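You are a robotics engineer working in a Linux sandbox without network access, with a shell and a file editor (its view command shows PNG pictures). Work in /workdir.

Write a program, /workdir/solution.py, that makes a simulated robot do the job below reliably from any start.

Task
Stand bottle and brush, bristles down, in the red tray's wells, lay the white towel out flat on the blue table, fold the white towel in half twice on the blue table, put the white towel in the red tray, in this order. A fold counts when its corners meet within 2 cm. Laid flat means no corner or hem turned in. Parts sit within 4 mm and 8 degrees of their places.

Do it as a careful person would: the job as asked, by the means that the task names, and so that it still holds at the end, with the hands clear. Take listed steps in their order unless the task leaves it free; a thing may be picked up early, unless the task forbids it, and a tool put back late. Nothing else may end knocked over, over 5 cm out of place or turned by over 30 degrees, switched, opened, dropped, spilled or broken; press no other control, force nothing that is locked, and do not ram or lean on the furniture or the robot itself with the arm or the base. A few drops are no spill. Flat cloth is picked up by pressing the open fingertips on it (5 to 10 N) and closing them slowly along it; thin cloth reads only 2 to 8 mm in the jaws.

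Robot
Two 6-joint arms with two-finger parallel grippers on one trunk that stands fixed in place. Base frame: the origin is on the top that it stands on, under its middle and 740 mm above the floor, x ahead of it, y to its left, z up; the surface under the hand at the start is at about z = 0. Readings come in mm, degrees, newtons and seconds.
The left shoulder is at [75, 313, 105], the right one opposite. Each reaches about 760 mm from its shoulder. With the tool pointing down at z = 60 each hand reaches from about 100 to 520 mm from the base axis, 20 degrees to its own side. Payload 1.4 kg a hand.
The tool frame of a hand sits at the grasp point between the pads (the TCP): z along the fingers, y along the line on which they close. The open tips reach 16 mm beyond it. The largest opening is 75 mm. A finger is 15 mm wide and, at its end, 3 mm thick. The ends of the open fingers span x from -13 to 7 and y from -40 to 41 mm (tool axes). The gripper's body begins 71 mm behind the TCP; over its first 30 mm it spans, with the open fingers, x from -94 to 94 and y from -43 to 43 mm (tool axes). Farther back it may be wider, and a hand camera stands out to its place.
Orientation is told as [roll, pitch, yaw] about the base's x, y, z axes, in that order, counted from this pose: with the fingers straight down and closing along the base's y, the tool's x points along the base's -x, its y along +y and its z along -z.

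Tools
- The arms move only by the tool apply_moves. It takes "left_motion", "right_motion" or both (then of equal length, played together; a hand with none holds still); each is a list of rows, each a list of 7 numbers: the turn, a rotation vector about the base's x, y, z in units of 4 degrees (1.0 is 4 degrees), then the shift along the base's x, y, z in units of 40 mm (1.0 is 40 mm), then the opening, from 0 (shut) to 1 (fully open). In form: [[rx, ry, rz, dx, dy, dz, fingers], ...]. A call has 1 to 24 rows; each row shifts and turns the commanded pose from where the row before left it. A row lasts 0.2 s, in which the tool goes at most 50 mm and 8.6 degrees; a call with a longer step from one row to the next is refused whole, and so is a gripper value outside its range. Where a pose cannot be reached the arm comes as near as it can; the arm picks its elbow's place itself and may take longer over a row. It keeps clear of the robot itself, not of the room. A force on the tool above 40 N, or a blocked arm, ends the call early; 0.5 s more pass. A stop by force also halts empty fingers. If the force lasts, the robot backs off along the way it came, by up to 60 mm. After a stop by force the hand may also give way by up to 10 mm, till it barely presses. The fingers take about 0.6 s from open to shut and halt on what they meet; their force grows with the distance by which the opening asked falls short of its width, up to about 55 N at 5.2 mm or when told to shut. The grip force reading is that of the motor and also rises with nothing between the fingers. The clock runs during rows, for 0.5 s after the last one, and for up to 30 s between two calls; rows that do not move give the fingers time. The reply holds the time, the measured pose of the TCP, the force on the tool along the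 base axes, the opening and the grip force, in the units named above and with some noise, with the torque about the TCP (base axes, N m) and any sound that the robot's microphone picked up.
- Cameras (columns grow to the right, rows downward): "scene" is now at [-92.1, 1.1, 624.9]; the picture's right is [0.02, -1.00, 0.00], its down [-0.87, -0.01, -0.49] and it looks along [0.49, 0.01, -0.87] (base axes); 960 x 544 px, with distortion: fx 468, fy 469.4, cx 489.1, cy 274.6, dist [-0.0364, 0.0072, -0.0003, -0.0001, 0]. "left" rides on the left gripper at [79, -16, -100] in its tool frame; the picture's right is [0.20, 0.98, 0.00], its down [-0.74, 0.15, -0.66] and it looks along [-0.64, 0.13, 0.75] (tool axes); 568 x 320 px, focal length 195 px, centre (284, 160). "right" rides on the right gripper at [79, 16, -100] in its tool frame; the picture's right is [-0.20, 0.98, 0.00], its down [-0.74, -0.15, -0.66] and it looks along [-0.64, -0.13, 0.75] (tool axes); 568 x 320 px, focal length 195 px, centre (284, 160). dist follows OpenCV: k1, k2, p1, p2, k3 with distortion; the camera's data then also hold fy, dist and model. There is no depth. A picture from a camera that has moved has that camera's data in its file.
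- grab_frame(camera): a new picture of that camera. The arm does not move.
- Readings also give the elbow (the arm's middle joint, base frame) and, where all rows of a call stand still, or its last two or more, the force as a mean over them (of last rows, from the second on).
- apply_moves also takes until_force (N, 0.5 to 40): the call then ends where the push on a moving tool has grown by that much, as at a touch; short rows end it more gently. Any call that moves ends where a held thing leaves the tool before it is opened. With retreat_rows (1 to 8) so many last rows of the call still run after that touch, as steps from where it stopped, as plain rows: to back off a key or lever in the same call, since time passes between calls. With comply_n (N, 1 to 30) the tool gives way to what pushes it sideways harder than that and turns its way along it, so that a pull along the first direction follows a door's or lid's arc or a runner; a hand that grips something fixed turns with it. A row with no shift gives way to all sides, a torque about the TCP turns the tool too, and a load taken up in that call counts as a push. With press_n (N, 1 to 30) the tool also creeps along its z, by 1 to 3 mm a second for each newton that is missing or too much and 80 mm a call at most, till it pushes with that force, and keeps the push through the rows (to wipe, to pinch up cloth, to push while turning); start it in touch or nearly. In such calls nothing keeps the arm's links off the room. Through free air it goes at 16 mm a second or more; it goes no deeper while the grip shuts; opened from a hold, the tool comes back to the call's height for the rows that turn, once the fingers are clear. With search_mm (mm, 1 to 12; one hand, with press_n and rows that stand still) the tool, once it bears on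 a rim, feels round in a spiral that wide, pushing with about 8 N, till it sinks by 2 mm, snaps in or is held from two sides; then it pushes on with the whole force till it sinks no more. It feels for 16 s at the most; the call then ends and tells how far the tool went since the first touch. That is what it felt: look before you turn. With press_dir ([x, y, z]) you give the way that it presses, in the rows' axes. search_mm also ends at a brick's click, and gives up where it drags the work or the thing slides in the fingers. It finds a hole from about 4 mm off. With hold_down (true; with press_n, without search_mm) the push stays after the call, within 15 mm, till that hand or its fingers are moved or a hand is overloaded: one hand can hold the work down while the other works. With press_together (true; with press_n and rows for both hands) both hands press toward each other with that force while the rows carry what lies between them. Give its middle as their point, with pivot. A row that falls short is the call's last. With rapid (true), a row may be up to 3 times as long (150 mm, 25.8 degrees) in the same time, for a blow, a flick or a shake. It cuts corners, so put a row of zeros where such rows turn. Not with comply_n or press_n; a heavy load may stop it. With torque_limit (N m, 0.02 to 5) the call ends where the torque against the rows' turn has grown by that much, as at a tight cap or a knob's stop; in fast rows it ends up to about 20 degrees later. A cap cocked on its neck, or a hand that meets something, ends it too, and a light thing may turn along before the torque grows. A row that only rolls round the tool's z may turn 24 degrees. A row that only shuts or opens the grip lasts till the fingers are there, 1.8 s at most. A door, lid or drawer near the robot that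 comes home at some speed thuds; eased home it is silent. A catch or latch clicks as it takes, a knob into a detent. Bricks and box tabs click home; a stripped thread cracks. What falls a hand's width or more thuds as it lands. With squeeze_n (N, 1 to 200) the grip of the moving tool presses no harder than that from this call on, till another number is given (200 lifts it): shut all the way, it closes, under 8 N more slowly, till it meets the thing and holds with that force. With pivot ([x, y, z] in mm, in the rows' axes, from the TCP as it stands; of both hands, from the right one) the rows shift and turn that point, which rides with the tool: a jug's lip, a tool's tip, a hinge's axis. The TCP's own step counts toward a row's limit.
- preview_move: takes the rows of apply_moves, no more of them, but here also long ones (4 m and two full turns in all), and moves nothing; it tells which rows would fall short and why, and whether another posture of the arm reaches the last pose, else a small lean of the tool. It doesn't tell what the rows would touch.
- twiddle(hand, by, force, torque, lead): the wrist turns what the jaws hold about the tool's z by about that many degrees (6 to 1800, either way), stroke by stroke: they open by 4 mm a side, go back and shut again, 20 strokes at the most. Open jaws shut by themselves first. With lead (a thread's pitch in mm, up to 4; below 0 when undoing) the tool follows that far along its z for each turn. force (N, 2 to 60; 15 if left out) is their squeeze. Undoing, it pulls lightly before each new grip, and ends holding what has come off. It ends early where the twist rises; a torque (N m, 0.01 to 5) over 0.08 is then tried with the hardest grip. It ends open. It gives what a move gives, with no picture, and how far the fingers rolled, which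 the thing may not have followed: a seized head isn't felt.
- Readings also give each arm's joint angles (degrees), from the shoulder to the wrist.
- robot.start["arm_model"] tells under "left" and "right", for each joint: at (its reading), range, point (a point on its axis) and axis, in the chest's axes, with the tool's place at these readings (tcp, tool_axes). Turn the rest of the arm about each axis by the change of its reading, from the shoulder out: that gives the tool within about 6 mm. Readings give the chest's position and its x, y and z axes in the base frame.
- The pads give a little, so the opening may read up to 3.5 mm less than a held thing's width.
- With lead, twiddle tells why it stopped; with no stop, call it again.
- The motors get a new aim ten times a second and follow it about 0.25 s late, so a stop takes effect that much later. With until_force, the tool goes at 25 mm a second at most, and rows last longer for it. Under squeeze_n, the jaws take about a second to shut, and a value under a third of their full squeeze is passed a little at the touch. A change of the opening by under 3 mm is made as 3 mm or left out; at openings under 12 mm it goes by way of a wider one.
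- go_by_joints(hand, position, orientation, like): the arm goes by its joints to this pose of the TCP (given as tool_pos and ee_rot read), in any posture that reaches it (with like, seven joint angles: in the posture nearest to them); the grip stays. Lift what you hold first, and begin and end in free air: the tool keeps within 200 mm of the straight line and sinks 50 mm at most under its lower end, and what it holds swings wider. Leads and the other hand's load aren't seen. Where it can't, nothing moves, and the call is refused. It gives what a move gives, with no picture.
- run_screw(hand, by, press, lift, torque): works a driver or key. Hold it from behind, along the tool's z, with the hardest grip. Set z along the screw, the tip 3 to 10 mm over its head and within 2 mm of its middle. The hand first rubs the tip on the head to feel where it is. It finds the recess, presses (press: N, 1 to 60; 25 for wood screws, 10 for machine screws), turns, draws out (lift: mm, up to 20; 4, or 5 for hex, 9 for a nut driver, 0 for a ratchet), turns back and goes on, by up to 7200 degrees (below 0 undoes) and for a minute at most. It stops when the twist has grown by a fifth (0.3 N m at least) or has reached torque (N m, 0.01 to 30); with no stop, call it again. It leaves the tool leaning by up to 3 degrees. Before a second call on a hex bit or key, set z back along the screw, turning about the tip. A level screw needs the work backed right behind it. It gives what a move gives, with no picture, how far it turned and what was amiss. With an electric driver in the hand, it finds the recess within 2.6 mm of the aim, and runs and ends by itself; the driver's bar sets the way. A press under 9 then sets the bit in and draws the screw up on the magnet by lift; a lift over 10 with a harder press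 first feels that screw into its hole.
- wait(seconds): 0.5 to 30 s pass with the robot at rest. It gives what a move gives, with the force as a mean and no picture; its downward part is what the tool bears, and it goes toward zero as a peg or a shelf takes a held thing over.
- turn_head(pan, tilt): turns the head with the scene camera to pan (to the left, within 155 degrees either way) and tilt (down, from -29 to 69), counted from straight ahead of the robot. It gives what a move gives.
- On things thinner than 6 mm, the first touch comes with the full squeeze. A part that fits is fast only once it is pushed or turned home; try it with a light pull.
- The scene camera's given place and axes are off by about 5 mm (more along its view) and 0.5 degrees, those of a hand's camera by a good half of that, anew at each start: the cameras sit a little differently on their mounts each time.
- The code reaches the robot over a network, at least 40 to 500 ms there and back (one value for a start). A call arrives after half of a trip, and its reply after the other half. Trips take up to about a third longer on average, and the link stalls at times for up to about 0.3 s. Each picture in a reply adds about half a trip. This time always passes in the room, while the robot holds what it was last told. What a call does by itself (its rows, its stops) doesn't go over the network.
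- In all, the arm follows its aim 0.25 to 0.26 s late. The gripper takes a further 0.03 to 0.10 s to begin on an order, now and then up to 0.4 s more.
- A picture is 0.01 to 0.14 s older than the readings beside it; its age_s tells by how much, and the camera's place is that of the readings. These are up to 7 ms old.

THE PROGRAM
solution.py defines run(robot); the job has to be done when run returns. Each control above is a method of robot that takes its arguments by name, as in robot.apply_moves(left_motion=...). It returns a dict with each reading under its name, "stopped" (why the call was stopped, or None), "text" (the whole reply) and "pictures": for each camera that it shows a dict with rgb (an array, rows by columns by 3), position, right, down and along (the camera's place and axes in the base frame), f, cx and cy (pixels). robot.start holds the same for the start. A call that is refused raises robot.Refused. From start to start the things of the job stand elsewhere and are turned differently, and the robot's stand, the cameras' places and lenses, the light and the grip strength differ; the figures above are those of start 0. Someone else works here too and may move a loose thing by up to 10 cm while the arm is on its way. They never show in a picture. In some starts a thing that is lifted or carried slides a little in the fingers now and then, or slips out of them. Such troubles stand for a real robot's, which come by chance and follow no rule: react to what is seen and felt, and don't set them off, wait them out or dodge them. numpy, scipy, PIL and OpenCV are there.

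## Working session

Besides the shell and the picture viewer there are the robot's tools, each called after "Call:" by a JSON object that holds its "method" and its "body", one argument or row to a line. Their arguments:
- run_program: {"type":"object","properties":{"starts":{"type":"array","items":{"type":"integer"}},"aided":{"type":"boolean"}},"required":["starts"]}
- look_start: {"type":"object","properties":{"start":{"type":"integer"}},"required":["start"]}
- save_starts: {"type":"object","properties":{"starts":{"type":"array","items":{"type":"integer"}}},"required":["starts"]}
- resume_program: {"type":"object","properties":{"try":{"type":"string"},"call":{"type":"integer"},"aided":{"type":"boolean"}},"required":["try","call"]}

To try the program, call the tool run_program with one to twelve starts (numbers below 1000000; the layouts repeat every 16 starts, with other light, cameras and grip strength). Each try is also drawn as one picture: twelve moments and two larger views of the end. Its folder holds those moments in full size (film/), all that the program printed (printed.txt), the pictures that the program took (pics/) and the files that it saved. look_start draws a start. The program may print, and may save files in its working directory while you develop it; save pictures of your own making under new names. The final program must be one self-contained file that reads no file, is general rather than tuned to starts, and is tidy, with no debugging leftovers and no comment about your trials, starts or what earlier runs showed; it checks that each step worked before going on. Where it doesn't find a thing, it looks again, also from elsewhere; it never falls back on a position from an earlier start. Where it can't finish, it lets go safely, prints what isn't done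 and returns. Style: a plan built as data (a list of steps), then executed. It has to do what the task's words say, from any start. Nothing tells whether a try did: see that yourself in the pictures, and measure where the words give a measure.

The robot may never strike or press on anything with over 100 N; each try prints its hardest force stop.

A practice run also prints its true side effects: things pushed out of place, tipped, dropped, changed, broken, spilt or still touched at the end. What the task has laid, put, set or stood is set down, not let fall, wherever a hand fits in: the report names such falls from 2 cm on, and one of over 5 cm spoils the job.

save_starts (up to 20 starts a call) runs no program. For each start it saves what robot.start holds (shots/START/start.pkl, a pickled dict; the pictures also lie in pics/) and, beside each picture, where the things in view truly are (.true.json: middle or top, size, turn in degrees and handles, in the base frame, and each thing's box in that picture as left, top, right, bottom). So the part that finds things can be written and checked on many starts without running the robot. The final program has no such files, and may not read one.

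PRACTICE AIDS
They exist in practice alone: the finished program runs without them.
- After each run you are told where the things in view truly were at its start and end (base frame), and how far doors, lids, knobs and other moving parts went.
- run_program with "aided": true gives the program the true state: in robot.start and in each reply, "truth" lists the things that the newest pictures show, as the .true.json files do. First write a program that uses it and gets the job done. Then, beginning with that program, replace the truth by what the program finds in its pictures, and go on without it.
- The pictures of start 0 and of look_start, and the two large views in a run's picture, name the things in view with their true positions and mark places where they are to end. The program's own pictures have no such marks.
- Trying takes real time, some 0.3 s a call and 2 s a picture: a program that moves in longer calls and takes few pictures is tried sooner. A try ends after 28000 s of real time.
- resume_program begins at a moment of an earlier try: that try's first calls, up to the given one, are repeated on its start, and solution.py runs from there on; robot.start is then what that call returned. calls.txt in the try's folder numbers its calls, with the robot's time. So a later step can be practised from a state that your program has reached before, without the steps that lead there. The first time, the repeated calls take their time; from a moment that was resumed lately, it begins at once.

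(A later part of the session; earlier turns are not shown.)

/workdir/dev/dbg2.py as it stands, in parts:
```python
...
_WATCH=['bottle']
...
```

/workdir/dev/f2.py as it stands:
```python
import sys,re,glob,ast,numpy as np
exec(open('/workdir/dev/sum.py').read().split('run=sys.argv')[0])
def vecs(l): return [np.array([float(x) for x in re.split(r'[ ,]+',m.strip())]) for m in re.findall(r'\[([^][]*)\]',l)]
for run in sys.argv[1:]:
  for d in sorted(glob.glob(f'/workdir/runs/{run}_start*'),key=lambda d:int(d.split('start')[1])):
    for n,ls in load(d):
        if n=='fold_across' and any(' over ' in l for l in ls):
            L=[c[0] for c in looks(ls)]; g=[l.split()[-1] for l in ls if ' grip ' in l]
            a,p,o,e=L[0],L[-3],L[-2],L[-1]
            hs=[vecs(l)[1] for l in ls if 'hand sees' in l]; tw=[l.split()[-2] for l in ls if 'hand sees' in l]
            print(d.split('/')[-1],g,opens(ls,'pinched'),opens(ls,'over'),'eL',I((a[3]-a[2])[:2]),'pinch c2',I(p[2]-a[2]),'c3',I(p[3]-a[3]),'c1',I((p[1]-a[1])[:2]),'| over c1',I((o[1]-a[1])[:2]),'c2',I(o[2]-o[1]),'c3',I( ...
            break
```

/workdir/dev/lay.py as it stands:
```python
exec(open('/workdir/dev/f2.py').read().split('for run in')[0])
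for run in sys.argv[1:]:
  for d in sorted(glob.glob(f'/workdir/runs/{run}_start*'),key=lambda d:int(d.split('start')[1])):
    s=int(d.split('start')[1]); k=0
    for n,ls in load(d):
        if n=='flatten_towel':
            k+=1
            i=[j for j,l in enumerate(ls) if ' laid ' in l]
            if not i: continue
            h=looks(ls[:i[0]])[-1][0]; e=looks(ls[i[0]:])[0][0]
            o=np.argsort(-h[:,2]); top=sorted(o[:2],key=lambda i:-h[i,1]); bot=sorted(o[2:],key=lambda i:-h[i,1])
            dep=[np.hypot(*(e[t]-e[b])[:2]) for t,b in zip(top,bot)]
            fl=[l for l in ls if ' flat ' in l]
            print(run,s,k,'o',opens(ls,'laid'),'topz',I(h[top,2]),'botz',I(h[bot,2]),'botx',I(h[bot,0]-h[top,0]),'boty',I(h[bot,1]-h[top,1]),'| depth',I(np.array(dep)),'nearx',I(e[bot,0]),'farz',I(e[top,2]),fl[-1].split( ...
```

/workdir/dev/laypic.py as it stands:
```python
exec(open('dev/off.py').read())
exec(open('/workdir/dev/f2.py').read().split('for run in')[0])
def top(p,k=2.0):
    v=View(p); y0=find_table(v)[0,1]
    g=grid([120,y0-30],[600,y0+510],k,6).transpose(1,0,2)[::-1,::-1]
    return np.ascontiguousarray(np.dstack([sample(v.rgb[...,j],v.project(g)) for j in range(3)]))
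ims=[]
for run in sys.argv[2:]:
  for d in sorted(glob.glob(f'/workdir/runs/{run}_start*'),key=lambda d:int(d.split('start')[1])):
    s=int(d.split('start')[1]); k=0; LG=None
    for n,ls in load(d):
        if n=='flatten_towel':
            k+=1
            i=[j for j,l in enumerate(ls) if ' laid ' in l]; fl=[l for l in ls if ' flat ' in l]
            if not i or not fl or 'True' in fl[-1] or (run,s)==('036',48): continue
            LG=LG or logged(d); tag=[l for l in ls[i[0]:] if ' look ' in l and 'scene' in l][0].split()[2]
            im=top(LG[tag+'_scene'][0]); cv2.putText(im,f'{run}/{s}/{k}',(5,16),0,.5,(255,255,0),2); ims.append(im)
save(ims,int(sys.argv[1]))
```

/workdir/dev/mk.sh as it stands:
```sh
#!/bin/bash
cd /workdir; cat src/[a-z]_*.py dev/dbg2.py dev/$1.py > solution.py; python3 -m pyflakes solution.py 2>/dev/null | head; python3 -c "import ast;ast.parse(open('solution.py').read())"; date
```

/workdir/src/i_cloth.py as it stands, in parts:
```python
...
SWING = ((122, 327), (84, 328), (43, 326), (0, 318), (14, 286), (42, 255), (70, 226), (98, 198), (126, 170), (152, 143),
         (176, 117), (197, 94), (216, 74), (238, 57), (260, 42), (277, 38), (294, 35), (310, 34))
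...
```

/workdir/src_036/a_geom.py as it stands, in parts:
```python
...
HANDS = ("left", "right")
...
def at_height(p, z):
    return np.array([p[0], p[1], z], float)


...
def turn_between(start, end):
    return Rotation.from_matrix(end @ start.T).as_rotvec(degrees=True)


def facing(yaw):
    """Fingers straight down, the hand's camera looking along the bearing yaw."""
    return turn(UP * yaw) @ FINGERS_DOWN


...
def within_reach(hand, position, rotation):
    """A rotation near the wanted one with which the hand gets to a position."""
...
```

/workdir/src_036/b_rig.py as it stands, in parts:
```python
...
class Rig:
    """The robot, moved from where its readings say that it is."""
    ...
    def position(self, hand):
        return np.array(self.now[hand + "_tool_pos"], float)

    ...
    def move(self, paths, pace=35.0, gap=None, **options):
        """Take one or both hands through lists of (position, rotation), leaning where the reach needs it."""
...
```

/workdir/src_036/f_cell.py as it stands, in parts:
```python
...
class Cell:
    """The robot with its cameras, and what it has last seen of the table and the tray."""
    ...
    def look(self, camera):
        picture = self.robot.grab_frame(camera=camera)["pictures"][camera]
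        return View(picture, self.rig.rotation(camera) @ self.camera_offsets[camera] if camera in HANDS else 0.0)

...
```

View /tmp/b.png

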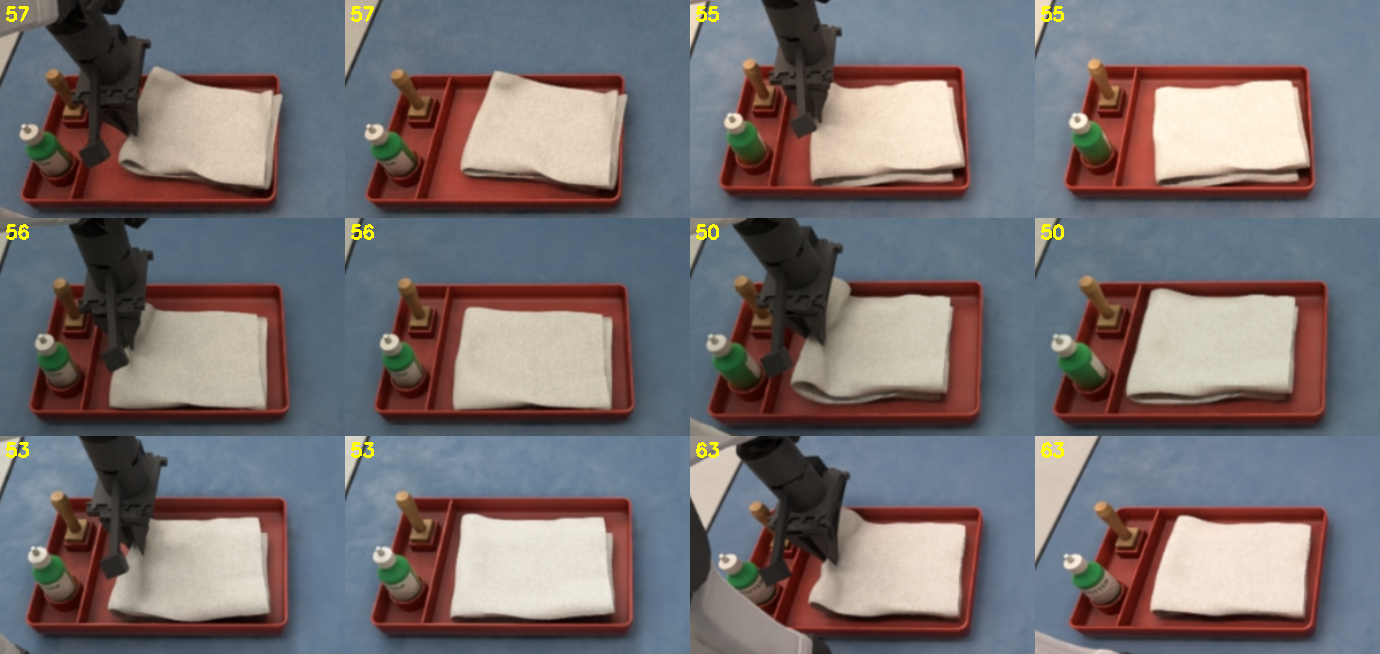

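Call:
{"method": "run_program", "body": {
  "starts": [48,59,22,11,0,55],
  "aided": true
}}

```text
start 48: the program ran to its end; ended at 901 s after 447 calls; force stops 0; side effects: none; picture: runs/037_start48/film.png
truly, at the start (base frame, mm): green spotter bottle middle [471.0, 396.0, 62.0], turned 180.0 degrees; tamping brush middle [511.0, 201.0, 53.0], turned -144.0 degrees; white towel middle [343.0, -215.0, 9.0], its own corners [[350.0, -307.0, 9.0], [555.0, -96.0, 18.0], [234.0, -71.0, 3.0], [179.0, -355.0, 3.0]], 67% lying open; blue table top [265.0, 10.0, 0.0], turned -90.0 degrees; red tray top [265.0, 168.0, 4.0], turned 90.0 degrees; red tray middle [265.0, 200.0, 18.0], turned 90.0 degrees; red carpet disc middle [291.0, -570.0, 24.0], turned 90.0 degrees; blue carpet disc middle [237.0, -570.0, 24.0], turned 90.0 degrees; clear press plate middle [255.0, 830.0, 20.0], turned 90.0 degrees; disc stand middle [210.0, -570.0, 9.0], turned 90.0 degrees; clear press plate middle [165.0, 830.0, 20.0], turned 90.0 degrees; green carpet disc middle [183.0, -570.0, 24.0], turned 90.0 degrees; plate board middle [165.0, 830.0, 9.0], turned 90.0 degrees; collecting vial middle [300.0, -665.0, 28.0], turned 90.0 degrees; yellow carpet disc middle [129.0, -570.0, 24.0], turned 90.0 degrees; collecting vial middle [248.0, -665.0, 28.0], turned 90.0 degrees
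truly, at the end (base frame, mm): green spotter bottle middle [221.0, 331.0, 66.0], turned -148.0 degrees; tamping brush middle [311.0, 332.0, 57.0], turned -90.0 degrees; white towel middle [377.0, -231.0, 3.0], its own corners [[226.0, -447.0, 3.0], [521.0, -443.0, 6.0], [526.0, -26.0, 9.0], [285.0, -48.0, 3.0]], 100% lying open; blue table top [265.0, 10.0, 0.0], turned -90.0 degrees; red tray top [265.0, 168.0, 4.0], turned 90.0 degrees; white extractor lid middle [65.0, -745.0, 21.0], turned 90.0 degrees; leaflet middle [-109.0, -870.0, 133.0], turned 90.0 degrees; collecting vial middle [196.0, -665.0, 28.0], turned 90.0 degrees; residue extractor middle [222.0, -860.0, 46.0], turned 90.0 degrees; plate board middle [165.0, 830.0, 9.0], turned 90.0 degrees; collecting vial middle [248.0, -665.0, 28.0], turned 90.0 degrees; green carpet disc middle [183.0, -570.0, 24.0], turned 90.0 degrees; disc stand middle [210.0, -570.0, 9.0], turned 90.0 degrees; blue carpet disc middle [237.0, -570.0, 24.0], turned 90.0 degrees; collecting vial middle [300.0, -665.0, 28.0], turned 90.0 degrees; red carpet disc middle [291.0, -570.0, 24.0], turned 90.0 degrees

start 59: the program ran to its end; ended at 644 s after 428 calls; force stops 0; side effects: none; picture: runs/037_start59/film.png
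truly, at the start (base frame, mm): green spotter bottle middle [423.0, 241.0, 62.0], turned -60.0 degrees; tamping brush middle [512.0, 304.0, 53.0], turned 76.0 degrees; white towel middle [294.0, -281.0, 9.0], its own corners [[349.0, -356.0, 9.0], [411.0, -68.0, 18.0], [125.0, -217.0, 3.0], [230.0, -487.0, 3.0]], 67% lying open; blue table top [265.0, -40.0, 0.0], turned -90.0 degrees; red tray top [265.0, 118.0, 4.0], turned 90.0 degrees; red tray middle [265.0, 150.0, 18.0], turned 90.0 degrees; red carpet disc middle [291.0, -620.0, 24.0], turned 90.0 degrees; blue carpet disc middle [237.0, -620.0, 24.0], turned 90.0 degrees; disc stand middle [210.0, -620.0, 9.0], turned 90.0 degrees; green carpet disc middle [183.0, -620.0, 24.0], turned 90.0 degrees; yellow carpet disc middle [129.0, -620.0, 24.0], turned 90.0 degrees; collecting vial middle [300.0, -715.0, 28.0], turned 90.0 degrees
truly, at the end (base frame, mm): green spotter bottle middle [221.0, 281.0, 66.0], turned -23.0 degrees; tamping brush middle [310.0, 281.0, 57.0], turned 88.0 degrees; white towel middle [378.0, -278.0, 3.0], its own corners [[221.0, -493.0, 3.0], [521.0, -489.0, 4.0], [529.0, -73.0, 11.0], [236.0, -73.0, 3.0]], 100% lying open; blue table top [265.0, -40.0, 0.0], turned -90.0 degrees; red tray top [265.0, 117.0, 4.0], turned 90.0 degrees; white extractor lid middle [65.0, -795.0, 21.0], turned 90.0 degrees; clear press plate middle [75.0, 780.0, 20.0], turned 90.0 degrees; leaflet middle [-109.0, -920.0, 133.0], turned 90.0 degrees; collecting vial middle [196.0, -715.0, 28.0], turned 90.0 degrees; plate board middle [165.0, 780.0, 9.0], turned 90.0 degrees; green carpet disc middle [183.0, -620.0, 24.0], turned 90.0 degrees; collecting vial middle [248.0, -715.0, 28.0], turned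 90.0 degrees; clear press plate middle [255.0, 780.0, 20.0], turned 90.0 degrees; residue extractor middle [222.0, -910.0, 46.0], turned 90.0 degrees; disc stand middle [210.0, -620.0, 9.0], turned 90.0 degrees; blue carpet disc middle [237.0, -620.0, 24.0], turned 90.0 degrees

start 22: the program ran to its end; ended at 630 s after 401 calls; force stops 0; side effects: none; picture: runs/037_start22/film.png
truly, at the start (base frame, mm): green spotter bottle middle [431.0, 157.0, 62.0], turned 112.0 degrees; tamping brush middle [498.0, 232.0, 53.0], turned -131.0 degrees; white towel middle [336.0, -199.0, 9.0], its own corners [[324.0, -291.0, 9.0], [569.0, -129.0, 18.0], [260.0, -36.0, 3.0], [146.0, -302.0, 3.0]], 67% lying open; blue table top [265.0, 10.0, 0.0], turned -90.0 degrees; red tray top [265.0, 168.0, 4.0], turned 90.0 degrees; red tray middle [265.0, 200.0, 18.0], turned 90.0 degrees; red carpet disc middle [291.0, -570.0, 24.0], turned 90.0 degrees; blue carpet disc middle [237.0, -570.0, 24.0], turned 90.0 degrees; disc stand middle [210.0, -570.0, 9.0], turned 90.0 degrees; green carpet disc middle [183.0, -570.0, 24.0], turned 90.0 degrees; collecting vial middle [300.0, -665.0, 28.0], turned 90.0 degrees; yellow carpet disc middle [129.0, -570.0, 24.0], turned 90.0 degrees; collecting vial middle [248.0, -665.0, 28.0], turned 90.0 degrees; collecting vial middle [196.0, -665.0, 28.0], turned 90.0 degrees
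truly, at the end (base frame, mm): green spotter bottle middle [221.0, 331.0, 66.0], turned 94.0 degrees; tamping brush middle [310.0, 331.0, 57.0], turned -88.0 degrees; white towel middle [400.0, -237.0, 4.0], its own corners [[274.0, -470.0, 3.0], [568.0, -429.0, 4.0], [525.0, -17.0, 11.0], [281.0, -54.0, 3.0]], 99% lying open; blue table top [265.0, 10.0, 0.0], turned -90.0 degrees; red tray top [265.0, 168.0, 4.0], turned 90.0 degrees; white extractor lid middle [65.0, -745.0, 21.0], turned 90.0 degrees; leaflet middle [-109.0, -870.0, 133.0], turned 90.0 degrees; collecting vial middle [196.0, -665.0, 28.0], turned 90.0 degrees; residue extractor middle [222.0, -860.0, 46.0], turned 90.0 degrees; plate board middle [165.0, 830.0, 9.0], turned 90.0 degrees; collecting vial middle [248.0, -665.0, 28.0], turned 90.0 degrees; green carpet disc middle [183.0, -570.0, 24.0], turned 90.0 degrees; clear press plate middle [255.0, 830.0, 20.0], turned 90.0 degrees; disc stand middle [210.0, -570.0, 9.0], turned 90.0 degrees; blue carpet disc middle [237.0, -570.0, 24.0], turned 90.0 degrees; collecting vial middle [300.0, -665.0, 28.0], turned 90.0 degrees

start 11: the program ran to its end; ended at 797 s after 416 calls; force stops 0; side effects: none; picture: runs/037_start11/film.png
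truly, at the start (base frame, mm): green spotter bottle middle [423.0, 241.0, 62.0], turned -60.0 degrees; tamping brush middle [512.0, 304.0, 53.0], turned 76.0 degrees; white towel middle [294.0, -281.0, 9.0], its own corners [[349.0, -356.0, 9.0], [411.0, -68.0, 18.0], [125.0, -217.0, 3.0], [230.0, -487.0, 3.0]], 67% lying open; blue table top [265.0, -40.0, 0.0], turned -90.0 degrees; red tray top [265.0, 118.0, 4.0], turned 90.0 degrees; red tray middle [265.0, 150.0, 18.0], turned 90.0 degrees; red carpet disc middle [291.0, -620.0, 24.0], turned 90.0 degrees; blue carpet disc middle [237.0, -620.0, 24.0], turned 90.0 degrees; disc stand middle [210.0, -620.0, 9.0], turned 90.0 degrees; green carpet disc middle [183.0, -620.0, 24.0], turned 90.0 degrees; yellow carpet disc middle [129.0, -620.0, 24.0], turned 90.0 degrees; collecting vial middle [300.0, -715.0, 28.0], turned 90.0 degrees
truly, at the end (base frame, mm): green spotter bottle middle [221.0, 282.0, 66.0], turned -23.0 degrees; tamping brush middle [310.0, 281.0, 57.0], turned 90.0 degrees; white towel middle [378.0, -277.0, 3.0], its own corners [[223.0, -492.0, 3.0], [521.0, -483.0, 7.0], [530.0, -73.0, 8.0], [234.0, -74.0, 3.0]], 100% lying open; blue table top [265.0, -40.0, 0.0], turned -90.0 degrees; red tray top [265.0, 118.0, 4.0], turned 90.0 degrees; white extractor lid middle [65.0, -795.0, 21.0], turned 90.0 degrees; leaflet middle [-109.0, -920.0, 133.0], turned 90.0 degrees; collecting vial middle [196.0, -715.0, 28.0], turned 90.0 degrees; plate board middle [165.0, 780.0, 9.0], turned 90.0 degrees; green carpet disc middle [183.0, -620.0, 24.0], turned 90.0 degrees; collecting vial middle [248.0, -715.0, 28.0], turned 90.0 degrees; clear press plate middle [255.0, 780.0, 20.0], turned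 90.0 degrees; residue extractor middle [222.0, -910.0, 46.0], turned 90.0 degrees; disc stand middle [210.0, -620.0, 9.0], turned 90.0 degrees; blue carpet disc middle [237.0, -620.0, 24.0], turned 90.0 degrees; collecting vial middle [300.0, -715.0, 28.0], turned 90.0 degrees

start 0: the program ran to its end; ended at 849 s after 447 calls; force stops 0; side effects: none; picture: runs/037_start0/film.png
truly, at the start (base frame, mm): green spotter bottle middle [471.0, 396.0, 62.0], turned 180.0 degrees; tamping brush middle [511.0, 201.0, 53.0], turned -144.0 degrees; white towel middle [343.0, -215.0, 9.0], its own corners [[350.0, -307.0, 9.0], [555.0, -96.0, 18.0], [234.0, -71.0, 3.0], [179.0, -355.0, 3.0]], 67% lying open; blue table top [265.0, 10.0, 0.0], turned -90.0 degrees; red tray top [265.0, 168.0, 4.0], turned 90.0 degrees; red tray middle [265.0, 200.0, 18.0], turned 90.0 degrees; red carpet disc middle [291.0, -570.0, 24.0], turned 90.0 degrees; blue carpet disc middle [237.0, -570.0, 24.0], turned 90.0 degrees; clear press plate middle [255.0, 830.0, 20.0], turned 90.0 degrees; disc stand middle [210.0, -570.0, 9.0], turned 90.0 degrees; clear press plate middle [165.0, 830.0, 20.0], turned 90.0 degrees; green carpet disc middle [183.0, -570.0, 24.0], turned 90.0 degrees; plate board middle [165.0, 830.0, 9.0], turned 90.0 degrees; collecting vial middle [300.0, -665.0, 28.0], turned 90.0 degrees; yellow carpet disc middle [129.0, -570.0, 24.0], turned 90.0 degrees; collecting vial middle [248.0, -665.0, 28.0], turned 90.0 degrees
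truly, at the end (base frame, mm): green spotter bottle middle [221.0, 331.0, 66.0], turned -149.0 degrees; tamping brush middle [311.0, 332.0, 57.0], turned -90.0 degrees; white towel middle [377.0, -224.0, 3.0], its own corners [[217.0, -436.0, 4.0], [517.0, -437.0, 7.0], [530.0, -22.0, 9.0], [297.0, -38.0, 3.0]], 99% lying open; blue table top [265.0, 10.0, 0.0], turned -90.0 degrees; red tray top [265.0, 168.0, 4.0], turned 90.0 degrees; white extractor lid middle [65.0, -745.0, 21.0], turned 90.0 degrees; leaflet middle [-109.0, -870.0, 133.0], turned 90.0 degrees; collecting vial middle [196.0, -665.0, 28.0], turned 90.0 degrees; residue extractor middle [222.0, -860.0, 46.0], turned 90.0 degrees; plate board middle [165.0, 830.0, 9.0], turned 90.0 degrees; collecting vial middle [248.0, -665.0, 28.0], turned 90.0 degrees; green carpet disc middle [183.0, -570.0, 24.0], turned 90.0 degrees; disc stand middle [210.0, -570.0, 9.0], turned 90.0 degrees; blue carpet disc middle [237.0, -570.0, 24.0], turned 90.0 degrees; collecting vial middle [300.0, -665.0, 28.0], turned 90.0 degrees; red carpet disc middle [291.0, -570.0, 24.0], turned 90.0 degrees

start 55: the program ran to its end; ended at 746 s after 453 calls; force stops 0; side effects: none; picture: runs/037_start55/film.png
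truly, at the start (base frame, mm): green spotter bottle middle [450.0, 3.0, 62.0], turned 151.0 degrees; tamping brush middle [516.0, 230.0, 53.0], turned -33.0 degrees; white towel middle [265.0, -324.0, 9.0], its own corners [[280.0, -415.0, 9.0], [468.0, -189.0, 18.0], [146.0, -188.0, 3.0], [112.0, -476.0, 3.0]], 67% lying open; blue table top [265.0, -90.0, 0.0], turned -90.0 degrees; red tray top [265.0, 68.0, 4.0], turned 90.0 degrees; red tray middle [265.0, 100.0, 18.0], turned 90.0 degrees; red carpet disc middle [291.0, -670.0, 24.0], turned 90.0 degrees; blue carpet disc middle [237.0, -670.0, 24.0], turned 90.0 degrees; disc stand middle [210.0, -670.0, 9.0], turned 90.0 degrees; green carpet disc middle [183.0, -670.0, 24.0], turned 90.0 degrees
truly, at the end (base frame, mm): green spotter bottle middle [220.0, 230.0, 66.0], turned 111.0 degrees; tamping brush middle [311.0, 231.0, 57.0], turned -90.0 degrees; white towel middle [375.0, -311.0, 3.0], its own corners [[217.0, -524.0, 3.0], [517.0, -525.0, 6.0], [528.0, -108.0, 8.0], [233.0, -103.0, 3.0]], 100% lying open; blue table top [265.0, -90.0, 0.0], turned -90.0 degrees; red tray top [265.0, 67.0, 4.0], turned 90.0 degrees; clear press plate middle [75.0, 730.0, 20.0], turned 90.0 degrees; white extractor lid middle [65.0, -845.0, 21.0], turned 90.0 degrees; plate board middle [165.0, 730.0, 9.0], turned 90.0 degrees; collecting vial middle [196.0, -765.0, 28.0], turned 90.0 degrees; leaflet middle [-109.0, -970.0, 133.0], turned 90.0 degrees; green carpet disc middle [183.0, -670.0, 24.0], turned 90.0 degrees; clear press plate middle [255.0, 730.0, 20.0], turned 90.0 degrees; collecting vial middle [248.0, -765.0, 28.0], turned 90.0 degrees; disc stand middle [210.0, -670.0, 9.0], turned 90.0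 degrees; blue carpet disc middle [237.0, -670.0, 24.0], turned 90.0 degrees; residue extractor middle [222.0, -960.0, 46.0], turned 90.0 degrees
stand the bottle in its well: the bottle was stopped on its way
check failed: stand the bottle in its well
stand the bottle in its well: the bottle was stopped on its way
check failed: stand the bottle in its well
```

```bash
cd /workdir && python3 dev/lay.py 037 | sed -E "s/topz.*\| //; s/[][']//g" ; python3 dev/laypic.py 6 037; grep -hE "CUT" runs/037_start55/notes.txt | cut -c1-200; grep "look.*scene" runs/037_start55/notes.txt | head -6
```

```text
037 0 1 o 5.4, 2.7 depth 228,290 nearx 234,236 farz 6,3 False, 0.948
037 0 2 o 6.1, 2.4 depth 297,297 nearx 283,226 farz 4,3 True, 1.016
037 0 3 o 2.7, 2.4 depth 235,297 nearx 290,221 farz 6,4 False, 0.99
037 0 4 o 4.4, 2.4 depth 295,297 nearx 284,226 farz 4,3 True, 1.017
037 0 5 o 3.7, 2.4 depth 235,298 nearx 297,245 farz 5,10 False, 0.985
037 0 6 o 5.8, 2.4 depth 294,299 nearx 282,222 farz 3,3 True, 1.005
037 0 7 o 3.7, 2.4 depth 237,298 nearx 295,223 farz 8,5 False, 0.996
037 0 8 o 3.7, 2.0 depth 298,298 nearx 268,225 farz 3,3 True, 1.015
037 0 9 o 3.1, 2.4 depth 234,300 nearx 297,217 farz 9,7 False, 0.99
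037 11 1 o 4.4, 2.4 depth 155,298 nearx 270,210 farz 8,7 False, 0.87
037 11 2 o 3.9, 2.5 depth 292,297 nearx 235,218 farz 12,3 True, 1.002
037 11 3 o 3.4, 2.2 depth 294,300 nearx 235,215 farz 7,5 True, 1.013
037 11 4 o 5.3, 2.3 depth 295,299 nearx 235,213 farz 13,3 True, 1.01
037 11 5 o 4.7, 2.5 depth 299,294 nearx 238,244 farz 6,10 True, 1.006
037 11 6 o 5.3, 2.2 depth 293,298 nearx 234,214 farz 17,3 True, 1.009
037 11 7 o 3.6, 2.5 depth 298,296 nearx 239,220 farz 7,7 True, 1.015
037 11 8 o 3.9, 2.5 depth 291,295 nearx 240,234 farz 14,8 True, 1.007
037 11 9 o 3.6, 2.6 depth 296,298 nearx 234,223 farz 8,7 True, 0.998
037 22 1 o 2.7, 2.4 depth 293,293 nearx 223,217 farz 6,9 True, 0.977
037 22 2 o 5.4, 2.4 depth 294,299 nearx 230,216 farz 11,3 True, 0.991
037 22 3 o 3.0, 2.4 depth 296,300 nearx 226,217 farz 7,5 True, 0.98
037 22 4 o 3.8, 3.0 depth 295,298 nearx 231,212 farz 13,8 True, 0.984
037 22 5 o 5.4, 2.7 depth 296,300 nearx 228,220 farz 9,5 True, 0.991
037 22 6 o 2.7, 2.7 depth 292,293 nearx 230,236 farz 12,8 True, 0.98
037 22 7 o 3.5, 2.4 depth 252,297 nearx 273,219 farz 9,6 False, 0.967
037 22 8 o 4.6, 3.0 depth 295,235 nearx 263,302 farz 11,8 False, 0.928
037 22 9 o 3.0, 4.6 depth 247,297 nearx 281,274 farz 11,4 False, 0.948
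037 48 1 o 3.5, 2.2 depth 226,293 nearx 279,228 farz 7,3 False, 0.869
037 48 2 o 4.5, 2.5 depth 297,294 nearx 290,232 farz 3,3 True, 1.012
037 48 3 o 3.5, 2.5 depth 245,298 nearx 285,219 farz 8,4 False, 1.003
037 48 4 o 6.5, 2.2 depth 298,296 nearx 268,224 farz 7,3 True, 1.016
037 48 5 o 4.5, 2.5 depth 244,299 nearx 285,222 farz 8,4 False, 1.0
037 48 6 o 4.5, 2.5 depth 296,293 nearx 269,240 farz 3,8 True, 1.011
037 48 7 o 3.5, 2.5 depth 241,297 nearx 290,226 farz 9,5 False, 0.997
037 48 8 o 4.5, 3.8 depth 297,293 nearx 278,238 farz 5,7 True, 1.012
037 48 9 o 3.2, 2.5 depth 242,295 nearx 285,226 farz 9,6 False, 1.001
037 55 1 o 3.5, 2.5 depth 298,297 nearx 218,212 farz 4,3 True, 0.988
037 55 2 o 2.5, 2.3 depth 290,299 nearx 231,218 farz 14,3 True, 0.986
037 55 3 o 3.6, 2.8 depth 295,300 nearx 233,217 farz 6,6 True, 0.993
037 55 4 o 2.5, 2.3 depth 293,300 nearx 225,215 farz 14,3 True, 0.988
037 55 5 o 2.5, 2.5 depth 295,300 nearx 237,216 farz 6,7 True, 0.991
037 55 6 o 4.2, 2.5 depth 295,299 nearx 227,213 farz 14,4 True, 0.988
037 55 7 o 1.6, 2.4 depth 296,300 nearx 235,212 farz 8,6 True, 0.99
037 55 8 o 2.7, 2.6 depth 294,298 nearx 229,216 farz 13,8 True, 0.992
037 55 9 o 3.3, 2.5 depth 295,300 nearx 233,217 farz 8,6 True, 0.992
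037 59 1 o 4.5, 2.5 depth 288,299 nearx 249,210 farz 3,3 True, 0.983
037 59 2 o 2.5, 2.5 depth 296,297 nearx 222,214 farz 5,3 True, 1.006
037 59 3 o 2.5, 2.5 depth 292,299 nearx 234,217 farz 4,6 True, 1.004
037 59 4 o 3.8, 2.5 depth 291,299 nearx 235,216 farz 13,5 True, 1.009
037 59 5 o 2.8, 2.5 depth 295,299 nearx 233,217 farz 5,4 True, 1.003
037 59 6 o 3.5, 2.5 depth 293,295 nearx 236,214 farz 16,7 True, 1.006
037 59 7 o 3.5, 2.5 depth 296,299 nearx 239,221 farz 7,4 True, 1.008
037 59 8 o 2.5, 2.5 depth 296,296 nearx 243,217 farz 12,6 True, 1.006
037 59 9 o 3.5, 2.5 depth 293,300 nearx 236,221 farz 11,4 True, 1.002
  25.6 CUT L [451.3, -1.2, 118.4] [1.4, -21.8, -36.2] F[-1.1, 1.6, -2.3] o21.4 g31.9 stopped in row 4 (left hand): the held thing left the tool; 
  27.8 CUT L [454.8, -4.2, 116.0] [1.2, -25.0, -36.0] F[-0.1, 1.1, -0.3] o21.2 g31.0 stopped in row 4 (left hand): the force on the tool changed 
  62.3 CUT L [421.4, 25.6, 113.4] [1.1, -19.6, -41.5] F[-0.9, 0.0, -0.9] o7.8 g0.0 stopped in row 5 (left hand): the held thing left the tool; 
 357.1 CUT L [495.8, -103.7, 47.1] [26.4, -22.1, -94.6] F[-1.5, 1.9, -0.9] o22.5 g0.1 R [493.5, -497.0, 42.8] [3.3, 0.1, -89.2] F[-3.3, 1.8, -0.4] o22.8 g0.0  row 1 (row 1: the arm can't take that pos
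   4.8 look 000 scene  [450.0, 3.0, 62.0] yaw 151.0 tilt 0
  37.2 look 004 scene  [457.0, -1.0, 62.0] yaw 157.0 tilt 0
  37.2 look 005 scene  [457.0, -1.0, 62.0] yaw 157.0 tilt 0
  75.4 look 010 scene  [458.0, -2.0, 62.0] yaw 150.0 tilt 0
  75.4 look 011 scene  [458.0, -2.0, 62.0] yaw 150.0 tilt 0
 124.3 look 018 scene  [220.0, 230.0, 66.0] yaw 111.0 tilt 0
```

View /tmp/a.png

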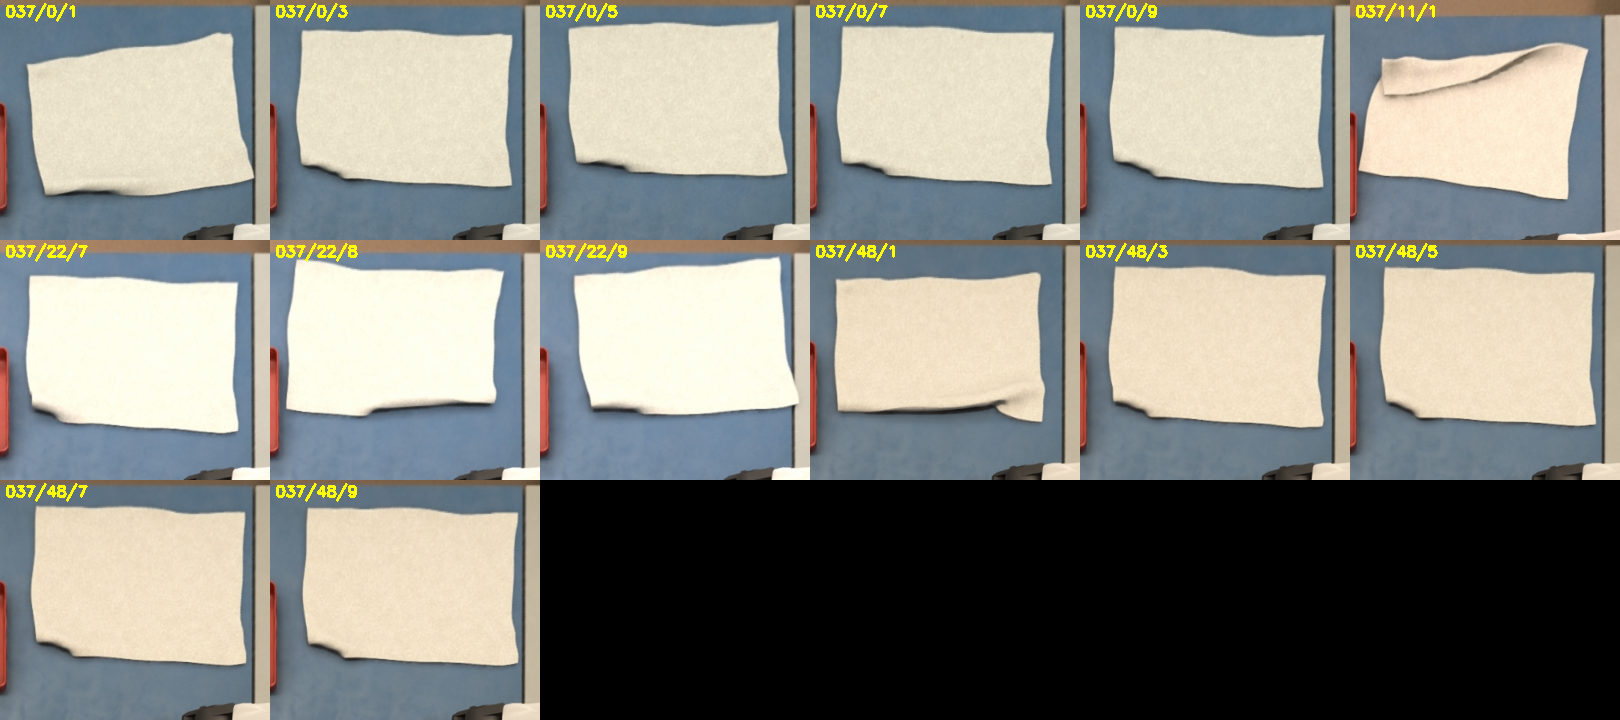

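```bash
cd /workdir && python3 dev/lay.py 037 | sed -E "s/nearx.*farz [0-9,]*//; s/[][']//g; s/^037 //" | awk '$1==0||$1==22||($1==55&&$2<5)||($1==48&&$2<5)'; grep -h "laid" runs/037_start0/notes.txt | head -2 | cut -c1-200
```

```text
0 1 o 5.4, 2.7 topz 298,317 botz 30,48 botx -7,-21 boty 0,-31 | depth 228,290  False, 0.948
0 2 o 6.1, 2.4 topz 281,312 botz 77,18 botx -25,0 boty 31,52 | depth 297,297  True, 1.016
0 3 o 2.7, 2.4 topz 295,329 botz 23,35 botx 21,33 boty -16,-24 | depth 235,297  False, 0.99
0 4 o 4.4, 2.4 topz 287,313 botz 70,23 botx 31,32 boty 44,45 | depth 295,297  True, 1.017
0 5 o 3.7, 2.4 topz 294,314 botz 39,48 botx 16,18 boty -7,-29 | depth 235,298  False, 0.985
0 6 o 5.8, 2.4 topz 284,316 botz 75,22 botx 16,18 boty 56,48 | depth 294,299  True, 1.005
0 7 o 3.7, 2.4 topz 289,325 botz 35,31 botx 11,32 boty 0,-11 | depth 237,298  False, 0.996
0 8 o 3.7, 2.0 topz 273,319 botz 58,27 botx 14,29 boty 52,34 | depth 298,298  True, 1.015
0 9 o 3.1, 2.4 topz 301,321 botz 40,27 botx 35,43 boty 8,-5 | depth 234,300  False, 0.99
22 1 o 2.7, 2.4 topz 292,312 botz 29,29 botx 9,-37 boty 9,0 | depth 293,293  True, 0.977
22 2 o 5.4, 2.4 topz 291,313 botz 37,17 botx -8,15 boty 19,15 | depth 294,299  True, 0.991
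22 3 o 3.0, 2.4 topz 303,316 botz 27,19 botx 14,1 boty -3,-10 | depth 296,300  True, 0.98
22 4 o 3.8, 3.0 topz 292,316 botz 38,24 botx -6,26 boty 21,21 | depth 295,298  True, 0.984
22 5 o 5.4, 2.7 topz 290,323 botz 38,32 botx 30,31 boty -1,-10 | depth 296,300  True, 0.991
22 6 o 2.7, 2.7 topz 294,311 botz 28,37 botx 49,14 boty 2,-6 | depth 292,293  True, 0.98
22 7 o 3.5, 2.4 topz 293,318 botz 44,27 botx 14,37 boty 4,-1 | depth 252,297  False, 0.967
22 8 o 4.6, 3.0 topz 290,324 botz 74,41 botx -44,11 boty 12,32 | depth 295,235  False, 0.928
22 9 o 3.0, 4.6 topz 298,300 botz 48,83 botx 45,32 boty -28,-36 | depth 247,297  False, 0.948
48 1 o 3.5, 2.2 topz 294,315 botz 28,45 botx -14,3 boty 5,-32 | depth 226,293  False, 0.869
48 2 o 4.5, 2.5 topz 280,323 botz 75,30 botx 10,18 boty 45,27 | depth 297,294  True, 1.012
48 3 o 3.5, 2.5 topz 296,328 botz 44,34 botx -11,8 boty 3,-13 | depth 245,298  False, 1.003
48 4 o 6.5, 2.2 topz 296,316 botz 72,19 botx -23,3 boty 44,39 | depth 298,296  True, 1.016
55 1 o 3.5, 2.5 topz 291,333 botz 16,37 botx 1,-1 boty -19,-20 | depth 298,297  True, 0.988
55 2 o 2.5, 2.3 topz 289,319 botz 16,20 botx 4,18 boty 4,-6 | depth 290,299  True, 0.986
55 3 o 3.6, 2.8 topz 295,330 botz 38,33 botx 13,-4 boty -8,-10 | depth 295,300  True, 0.993
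55 4 o 2.5, 2.3 topz 289,321 botz 17,21 botx 1,4 boty 7,-2 | depth 293,300  True, 0.988
 158.6 laid L [437.4, -25.5, 45.2] [9.1, -7.8, -90.7] F[-4.9, 5.0, -2.0] o5.4 g5.9 R [494.2, -395.1, 40.2] [1.8, 0.3, -91.2] F[-5.5, 2.1, -1.8] o2.7 g55.0 
 257.0 laid L [489.0, -23.7, 47.4] [17.0, -12.6, -92.0] F[-3.6, 1.9, -0.9] o6.1 g10.5 R [498.5, -417.3, 42.9] [1.6, 0.2, -89.8] F[-7.0, 2.0, -0.4] o2.4 g35.7 
```

```bash
cd /workdir && grep -n " laid " runs/037_start0/notes.txt | cut -c1-20 | head -4; awk '{t=$2+0} NR>0' runs/037_start0/calls.txt | sed -n 1,2p; grep -B2 -m3 " laid " runs/037_start0/notes.txt | tail -3 | cut -c1-110; python3 - <<'E'
import re
for l in open('/workdir/runs/037_start0/calls.txt'):
    m=re.findall(r'[\d.]+',l)
    if len(m)>1 and 322<float(m[1])<340: print(l[:100].rstrip())
E
```

```text
44: 158.6 laid L [43
66: 257.0 laid L [48
88: 359.3 laid L [49
105: 424.2 laid L [4
1 4.8 s apply_moves
2 6.1 s turn_head
 347.5 pinched R [213.6, -403.2, 28.7] [8.6, 0.7, -91.1] F[-1.0, -0.3, -2.2] o2.7 g42.8 
 351.9 look 036 scene  [[368, -460, 35], [335, -436, 329], [333, -23, 295], [354, -39, 23]] top 329.0 open 0.1
 359.3 laid L [491.5, -23.0, 52.2] [17.7, -13.1, -91.9] F[-2.9, 1.7, -0.1] o2.7 g54.9 R [499.7, -416.4, 42.4] 
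173 324.0 s apply_moves
174 326.8 s apply_moves
175 327.8 s apply_moves
176 328.7 s apply_moves
177 330.2 s apply_moves
178 334.5 s apply_moves
179 335.5 s apply_moves
180 335.7 s grab_frame
181 336.9 s apply_moves
182 337.9 s apply_moves
183 339.6 s apply_moves
```

```bash
cd /workdir && sed -n 186,198p runs/037_start0/calls.txt; for s in 55 59 22 48; do grep -B1 -m2 " laid " runs/037_start$s/notes.txt | tail -2 | cut -c1-7 | tr '\n' ' '; done; python3 - <<'E'
exec(open('dev/off.py').read())
for hand,y in (('left',-20),('right',-415),('left',-120),('right',-515),('left',80),('right',-315)):
    o=[]
    for x,z in ((340,325),(260,328),(185,318),(200,286),(230,255),(280,198),(360,117),(445,42),(495,34)):
        r=within_reach(hand,np.array([x,y,z],float),facing(-90)); o.append(np.round(turn_between(facing(-90),r)).astype(int).tolist())
    print(hand,y,*o)
E
```

```text
186 345.5 s apply_moves
187 346.5 s apply_moves
188 347.5 s apply_moves
189 351.9 s apply_moves
190 352.1 s grab_frame
191 358.1 s apply_moves
192 359.3 s apply_moves
193 360.8 s apply_moves
194 363.3 s apply_moves
195 368.9 s apply_moves
196 371.5 s apply_moves
197 371.8 s grab_frame
198 372.3 s grab_frame
 283.2   289.9   208.1   214.4   192.0   198.8   257.4   265.6  left -20 [-32, -28, 0] [-33, -21, 0] [-34, -13, 0] [-28, -12, 0] [-22, -12, 0] [-13, -9, 0] [-6, -5, 0] [-7, -8, 0] [-11, -15, 0]
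right -415 [-14, -33, 0] [-20, -35, 0] [-32, -35, 0] [-24, -29, 0] [-16, -23, 0] [-5, -10, 0] [0, 0, 0] [0, 0, 0] [0, 0, 0]
left -120 [-46, -31, 0] [-46, -22, 0] [-44, -13, 0] [-38, -13, 0] [-32, -13, 0] [-25, -13, 0] [-20, -14, 0] [-21, -19, 0] [-24, -25, 0]
right -515 [-23, -29, 0] [-28, -26, 0] [-33, -19, 0] [-26, -17, 0] [-19, -15, 0] [-8, -9, 0] [0, 0, 0] [0, 0, 0] [-2, -4, 0]
left 80 [-23, -29, 0] [-28, -26, 0] [-33, -19, 0] [-26, -17, 0] [-19, -15, 0] [-8, -8, 0] [0, 0, 0] [0, 0, 0] [-3, -5, 0]
right -315 [-2, -35, 0] [-3, -44, 0] [-36, -43, 52] [-20, -47, 22] [-3, -35, 0] [-1, -13, 0] [0, 0, 0] [0, 0, 0] [0, 0, 0]
```

```bash
cd /workdir && cat > dev/p8.py <<'E'
VAR={
'swing':(SWING,46),
'drag':(((60,330),(0,325),(10,298),(50,283),(100,265),(140,235),(200,165),(255,95),(295,52),(330,36)),20),
'drag2':(((60,330),(0,325),(5,285),(45,270),(105,255),(150,215),(205,155),(260,90),(300,50),(335,36)),20),
'peel':(((60,330),(0,325),(10,290),(45,240),(85,262),(115,258),(160,205),(210,150),(260,90),(300,50),(335,36)),20),
'old':(((0,325),(14,300),(57,250),(138,158),(212,78),(260,42),(310,34)),16),
}
def run(robot):
    rig=Rig(robot); _WATCH[0]='towel'
    cell=Cell.__new__(Cell); cell.robot,cell.rig=robot,rig
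    rig.gap={h:0.0 for h in HANDS}
    top={h:rig.position(h) for h in HANDS}
    hung={'left':np.array([180,top['left'][1],325.]),'right':np.array([185,top['right'][1],325.])}
    def go(st,pace): rig.move({h:[(at_height(hung[h]+[x,0,0],z),facing(-90)) for x,z in st] for h in HANDS},pace=pace)
    def state():
        cell.look('scene'); c=np.array([x for x in cell.truth if 'towel' in x['name']][0]['own_corners']); return c
    c=state(); o=np.argsort(-c[:,2]); t=sorted(o[:2],key=lambda i:-c[i,1]); b=sorted(o[2:],key=lambda i:-c[i,1])
    for name in ['swing','drag','drag2','peel','old']*2:
        st,pace=VAR[name]; t0=rig.now['clock']; go(st,pace); t1=rig.now['clock']; c=state()
        print(name,round(t1-t0,1),'depth',np.round(c[t,0]-c[b,0]),'near',np.round(c[b,0]),'y',np.round(c[b,1]-c[t,1]),end=' ')
        go(((250,150),(190,260),(155,325)),25); c=state(); print('hang',np.round(c[b,2]),np.round(c[b,0]-c[t,0]))
E
bash dev/mk.sh p8
```

```text
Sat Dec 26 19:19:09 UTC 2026
```

Call:
{"method": "resume_program", "body": {
  "try": "037_start0",
  "call": 189,
  "aided": true
}}

```text
start 0: the program ran to its end; ended at 489 s after 51 calls; force stops 0; side effects: blot towel is still touched; picture: runs/038_start0/film.png
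truly, at the start (base frame, mm): green spotter bottle middle [471.0, 396.0, 62.0], turned 180.0 degrees; tamping brush middle [511.0, 201.0, 53.0], turned -144.0 degrees; white towel middle [343.0, -215.0, 9.0], its own corners [[350.0, -307.0, 9.0], [555.0, -96.0, 18.0], [234.0, -71.0, 3.0], [179.0, -355.0, 3.0]], 67% lying open; blue table top [265.0, 10.0, 0.0], turned -90.0 degrees; red tray top [265.0, 168.0, 4.0], turned 90.0 degrees; red tray middle [265.0, 200.0, 18.0], turned 90.0 degrees; red carpet disc middle [291.0, -570.0, 24.0], turned 90.0 degrees; blue carpet disc middle [237.0, -570.0, 24.0], turned 90.0 degrees; clear press plate middle [255.0, 830.0, 20.0], turned 90.0 degrees; disc stand middle [210.0, -570.0, 9.0], turned 90.0 degrees; clear press plate middle [165.0, 830.0, 20.0], turned 90.0 degrees; green carpet disc middle [183.0, -570.0, 24.0], turned 90.0 degrees; plate board middle [165.0, 830.0, 9.0], turned 90.0 degrees; collecting vial middle [300.0, -665.0, 28.0], turned 90.0 degrees; yellow carpet disc middle [129.0, -570.0, 24.0], turned 90.0 degrees; collecting vial middle [248.0, -665.0, 28.0], turned 90.0 degrees
truly, at the end (base frame, mm): green spotter bottle middle [221.0, 331.0, 66.0], turned -149.0 degrees; tamping brush middle [311.0, 332.0, 57.0], turned -90.0 degrees; white towel middle [345.0, -232.0, 170.0], its own corners [[344.0, -450.0, 21.0], [337.0, -437.0, 318.0], [342.0, -25.0, 299.0], [368.0, -29.0, 30.0]], 8% lying open; blue table top [265.0, 10.0, 0.0], turned -90.0 degrees; red tray top [265.0, 168.0, 4.0], turned 90.0 degrees; red carpet disc middle [291.0, -570.0, 24.0], turned 90.0 degrees; blue carpet disc middle [237.0, -570.0, 24.0], turned 90.0 degrees; green carpet disc middle [183.0, -570.0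, 24.0], turned 90.0 degrees; disc stand middle [210.0, -570.0, 9.0], turned 90.0 degrees; collecting vial middle [300.0, -665.0, 28.0], turned 90.0 degrees; yellow carpet disc middle [129.0, -570.0, 24.0], turned 90.0 degrees; collecting vial middle [248.0, -665.0, 28.0], turned 90.0 degrees; red tray middle [265.0, 200.0, 18.0], turned 90.0 degrees; collecting vial middle [196.0, -665.0, 28.0], turned 90.0 degrees; collecting vial middle [144.0, -665.0, 28.0], turned 90.0 degrees
swing 7.2 depth [202. 280.] near [288. 221.] y [-21.  -5.] hang [31. 20.] [31. -2.]
drag 9.5 depth [264. 278.] near [243. 238.] y [ -4. -10.] hang [28. 23.] [14. 24.]
drag2 10.1 depth [260. 279.] near [251. 239.] y [ 0. -6.] hang [25. 21.] [ 22. -12.]
peel 9.9 depth [262. 279.] near [249. 242.] y [-4. -9.] hang [23. 19.] [33. 11.]
old 10.2 depth [263. 280.] near [224. 216.] y [-2. -7.] hang [26. 21.] [44. 31.]
swing 7.2 depth [231. 279.] near [255. 217.] y [-22.  -9.] hang [30. 20.] [48. -3.]
drag 9.3 depth [263. 279.] near [243. 237.] y [-4. -8.] hang [24. 19.] [31. 17.]
drag2 10.0 depth [260. 279.] near [251. 242.] y [-1. -6.] hang [30. 19.] [39.  7.]
peel 10.2 depth [263. 280.] near [249. 242.] y [-2. -8.] hang [29. 18.] [39. 13.]
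old 10.4 depth [264. 281.] near [220. 217.] y [-4. -9.] hang [32. 22.] [44. 23.]
```

```bash
cd /workdir && for t in 16[5-9] 17[0-3] 28[2-9] 290; do grep -E "^[0-9]+ $t\.[0-9] " runs/036_start48/calls.txt; done | tr '\n' ';'; echo; grep -B1 " laid " runs/036_start59/notes.txt | grep look | cut -c1-7 | tr '\n' ' ';  grep -B1 " laid " runs/031_start22/notes.txt | grep look | cut -c1-7 | tr '\n' ' '; sed -i "s/for name in .*/for name in ['old','drag','drag2','peel']*3:/" dev/p8.py; bash dev/mk.sh p8
```

```text
92 165.3 s apply_moves;93 170.6 s apply_moves;94 173.1 s apply_moves;95 173.6 s grab_frame;145 282.0 s apply_moves;146 283.1 s apply_moves;147 287.8 s apply_moves;148 290.3 s apply_moves;149 290.7 s grab_frame;
 148.9   240.5   333.4   134.6   225.7  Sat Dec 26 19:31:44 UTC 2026
```

Call:
{"method": "resume_program", "body": {
  "try": "036_start48",
  "call": 93,
  "aided": true
}}

```text
start 48: the program ran to its end; ended at 355 s after 61 calls; force stops 0; side effects: blot towel is still touched; picture: runs/039_start48/film.png
truly, at the start (base frame, mm): green spotter bottle middle [471.0, 396.0, 62.0], turned 180.0 degrees; tamping brush middle [511.0, 201.0, 53.0], turned -144.0 degrees; white towel middle [343.0, -215.0, 9.0], its own corners [[350.0, -307.0, 9.0], [555.0, -96.0, 18.0], [234.0, -71.0, 3.0], [179.0, -355.0, 3.0]], 67% lying open; blue table top [265.0, 10.0, 0.0], turned -90.0 degrees; red tray top [265.0, 168.0, 4.0], turned 90.0 degrees; red tray middle [265.0, 200.0, 18.0], turned 90.0 degrees; red carpet disc middle [291.0, -570.0, 24.0], turned 90.0 degrees; blue carpet disc middle [237.0, -570.0, 24.0], turned 90.0 degrees; clear press plate middle [255.0, 830.0, 20.0], turned 90.0 degrees; disc stand middle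 [210.0, -570.0, 9.0], turned 90.0 degrees; clear press plate middle [165.0, 830.0, 20.0], turned 90.0 degrees; green carpet disc middle [183.0, -570.0, 24.0], turned 90.0 degrees; plate board middle [165.0, 830.0, 9.0], turned 90.0 degrees; collecting vial middle [300.0, -665.0, 28.0], turned 90.0 degrees; yellow carpet disc middle [129.0, -570.0, 24.0], turned 90.0 degrees; collecting vial middle [248.0, -665.0, 28.0], turned 90.0 degrees
truly, at the end (base frame, mm): green spotter bottle middle [221.0, 330.0, 66.0], turned -148.0 degrees; tamping brush middle [311.0, 331.0, 57.0], turned -90.0 degrees; white towel middle [336.0, -222.0, 157.0], its own corners [[330.0, -435.0, 15.0], [340.0, -417.0, 308.0], [337.0, -30.0, 293.0], [340.0, -23.0, 27.0]], 16% lying open; blue table top [265.0, 10.0, 0.0], turned -90.0 degrees; red tray top [265.0, 168.0, 4.0], turned 90.0 degrees; red carpet disc middle [291.0, -570.0, 24.0], turned 90.0 degrees; blue carpet disc middle [237.0, -570.0, 24.0], turned 90.0 degrees; green carpet disc middle [183.0, -570.0, 24.0], turned 90.0 degrees; disc stand middle [210.0, -570.0, 9.0], turned 90.0 degrees; red tray middle [265.0, 200.0, 18.0], turned 90.0 degrees; collecting vial middle [300.0, -665.0, 28.0], turned 90.0 degrees; yellow carpet disc middle [129.0, -570.0, 24.0], turned 90.0 degrees; collecting vial middle [248.0, -665.0, 28.0], turned 90.0 degrees; collecting vial middle [196.0, -665.0, 28.0], turned 90.0 degrees; collecting vial middle [144.0, -665.0, 28.0], turned 90.0 degrees
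old 10.8 depth [277. 279.] near [212. 218.] y [ 17. -14.] hang [28. 21.] [-22. -31.]
drag 10.2 depth [276. 278.] near [231. 239.] y [ 15. -21.] hang [28. 19.] [-16. -31.]
drag2 10.7 depth [276. 278.] near [235. 243.] y [ 10. -21.] hang [26. 19.] [-28. -18.]
peel 10.4 depth [275. 279.] near [237. 244.] y [ 14. -21.] hang [24. 17.] [-20. -27.]
old 10.8 depth [279. 279.] near [207. 217.] y [ 13. -21.] hang [33. 18.] [-26. -31.]
drag 10.3 depth [277. 279.] near [234. 237.] y [ 16. -21.] hang [33. 16.] [-24. -24.]
drag2 10.7 depth [278. 277.] near [236. 245.] y [  8. -27.] hang [29. 16.] [-24. -31.]
peel 10.6 depth [277. 279.] near [238. 241.] y [ 12. -22.] hang [29. 17.] [-18. -23.]
old 10.7 depth [281. 279.] near [206. 219.] y [  8. -26.] hang [34. 15.] [-19. -24.]
drag 10.3 depth [276. 278.] near [233. 241.] y [ 11. -21.] hang [30. 17.] [-21. -34.]
drag2 11.0 depth [277. 278.] near [237. 243.] y [ 12. -26.] hang [22. 17.] [-23. -29.]
peel 10.4 depth [275. 279.] near [237. 246.] y [ 12. -23.] hang [27. 16.] [-22. -23.]
```

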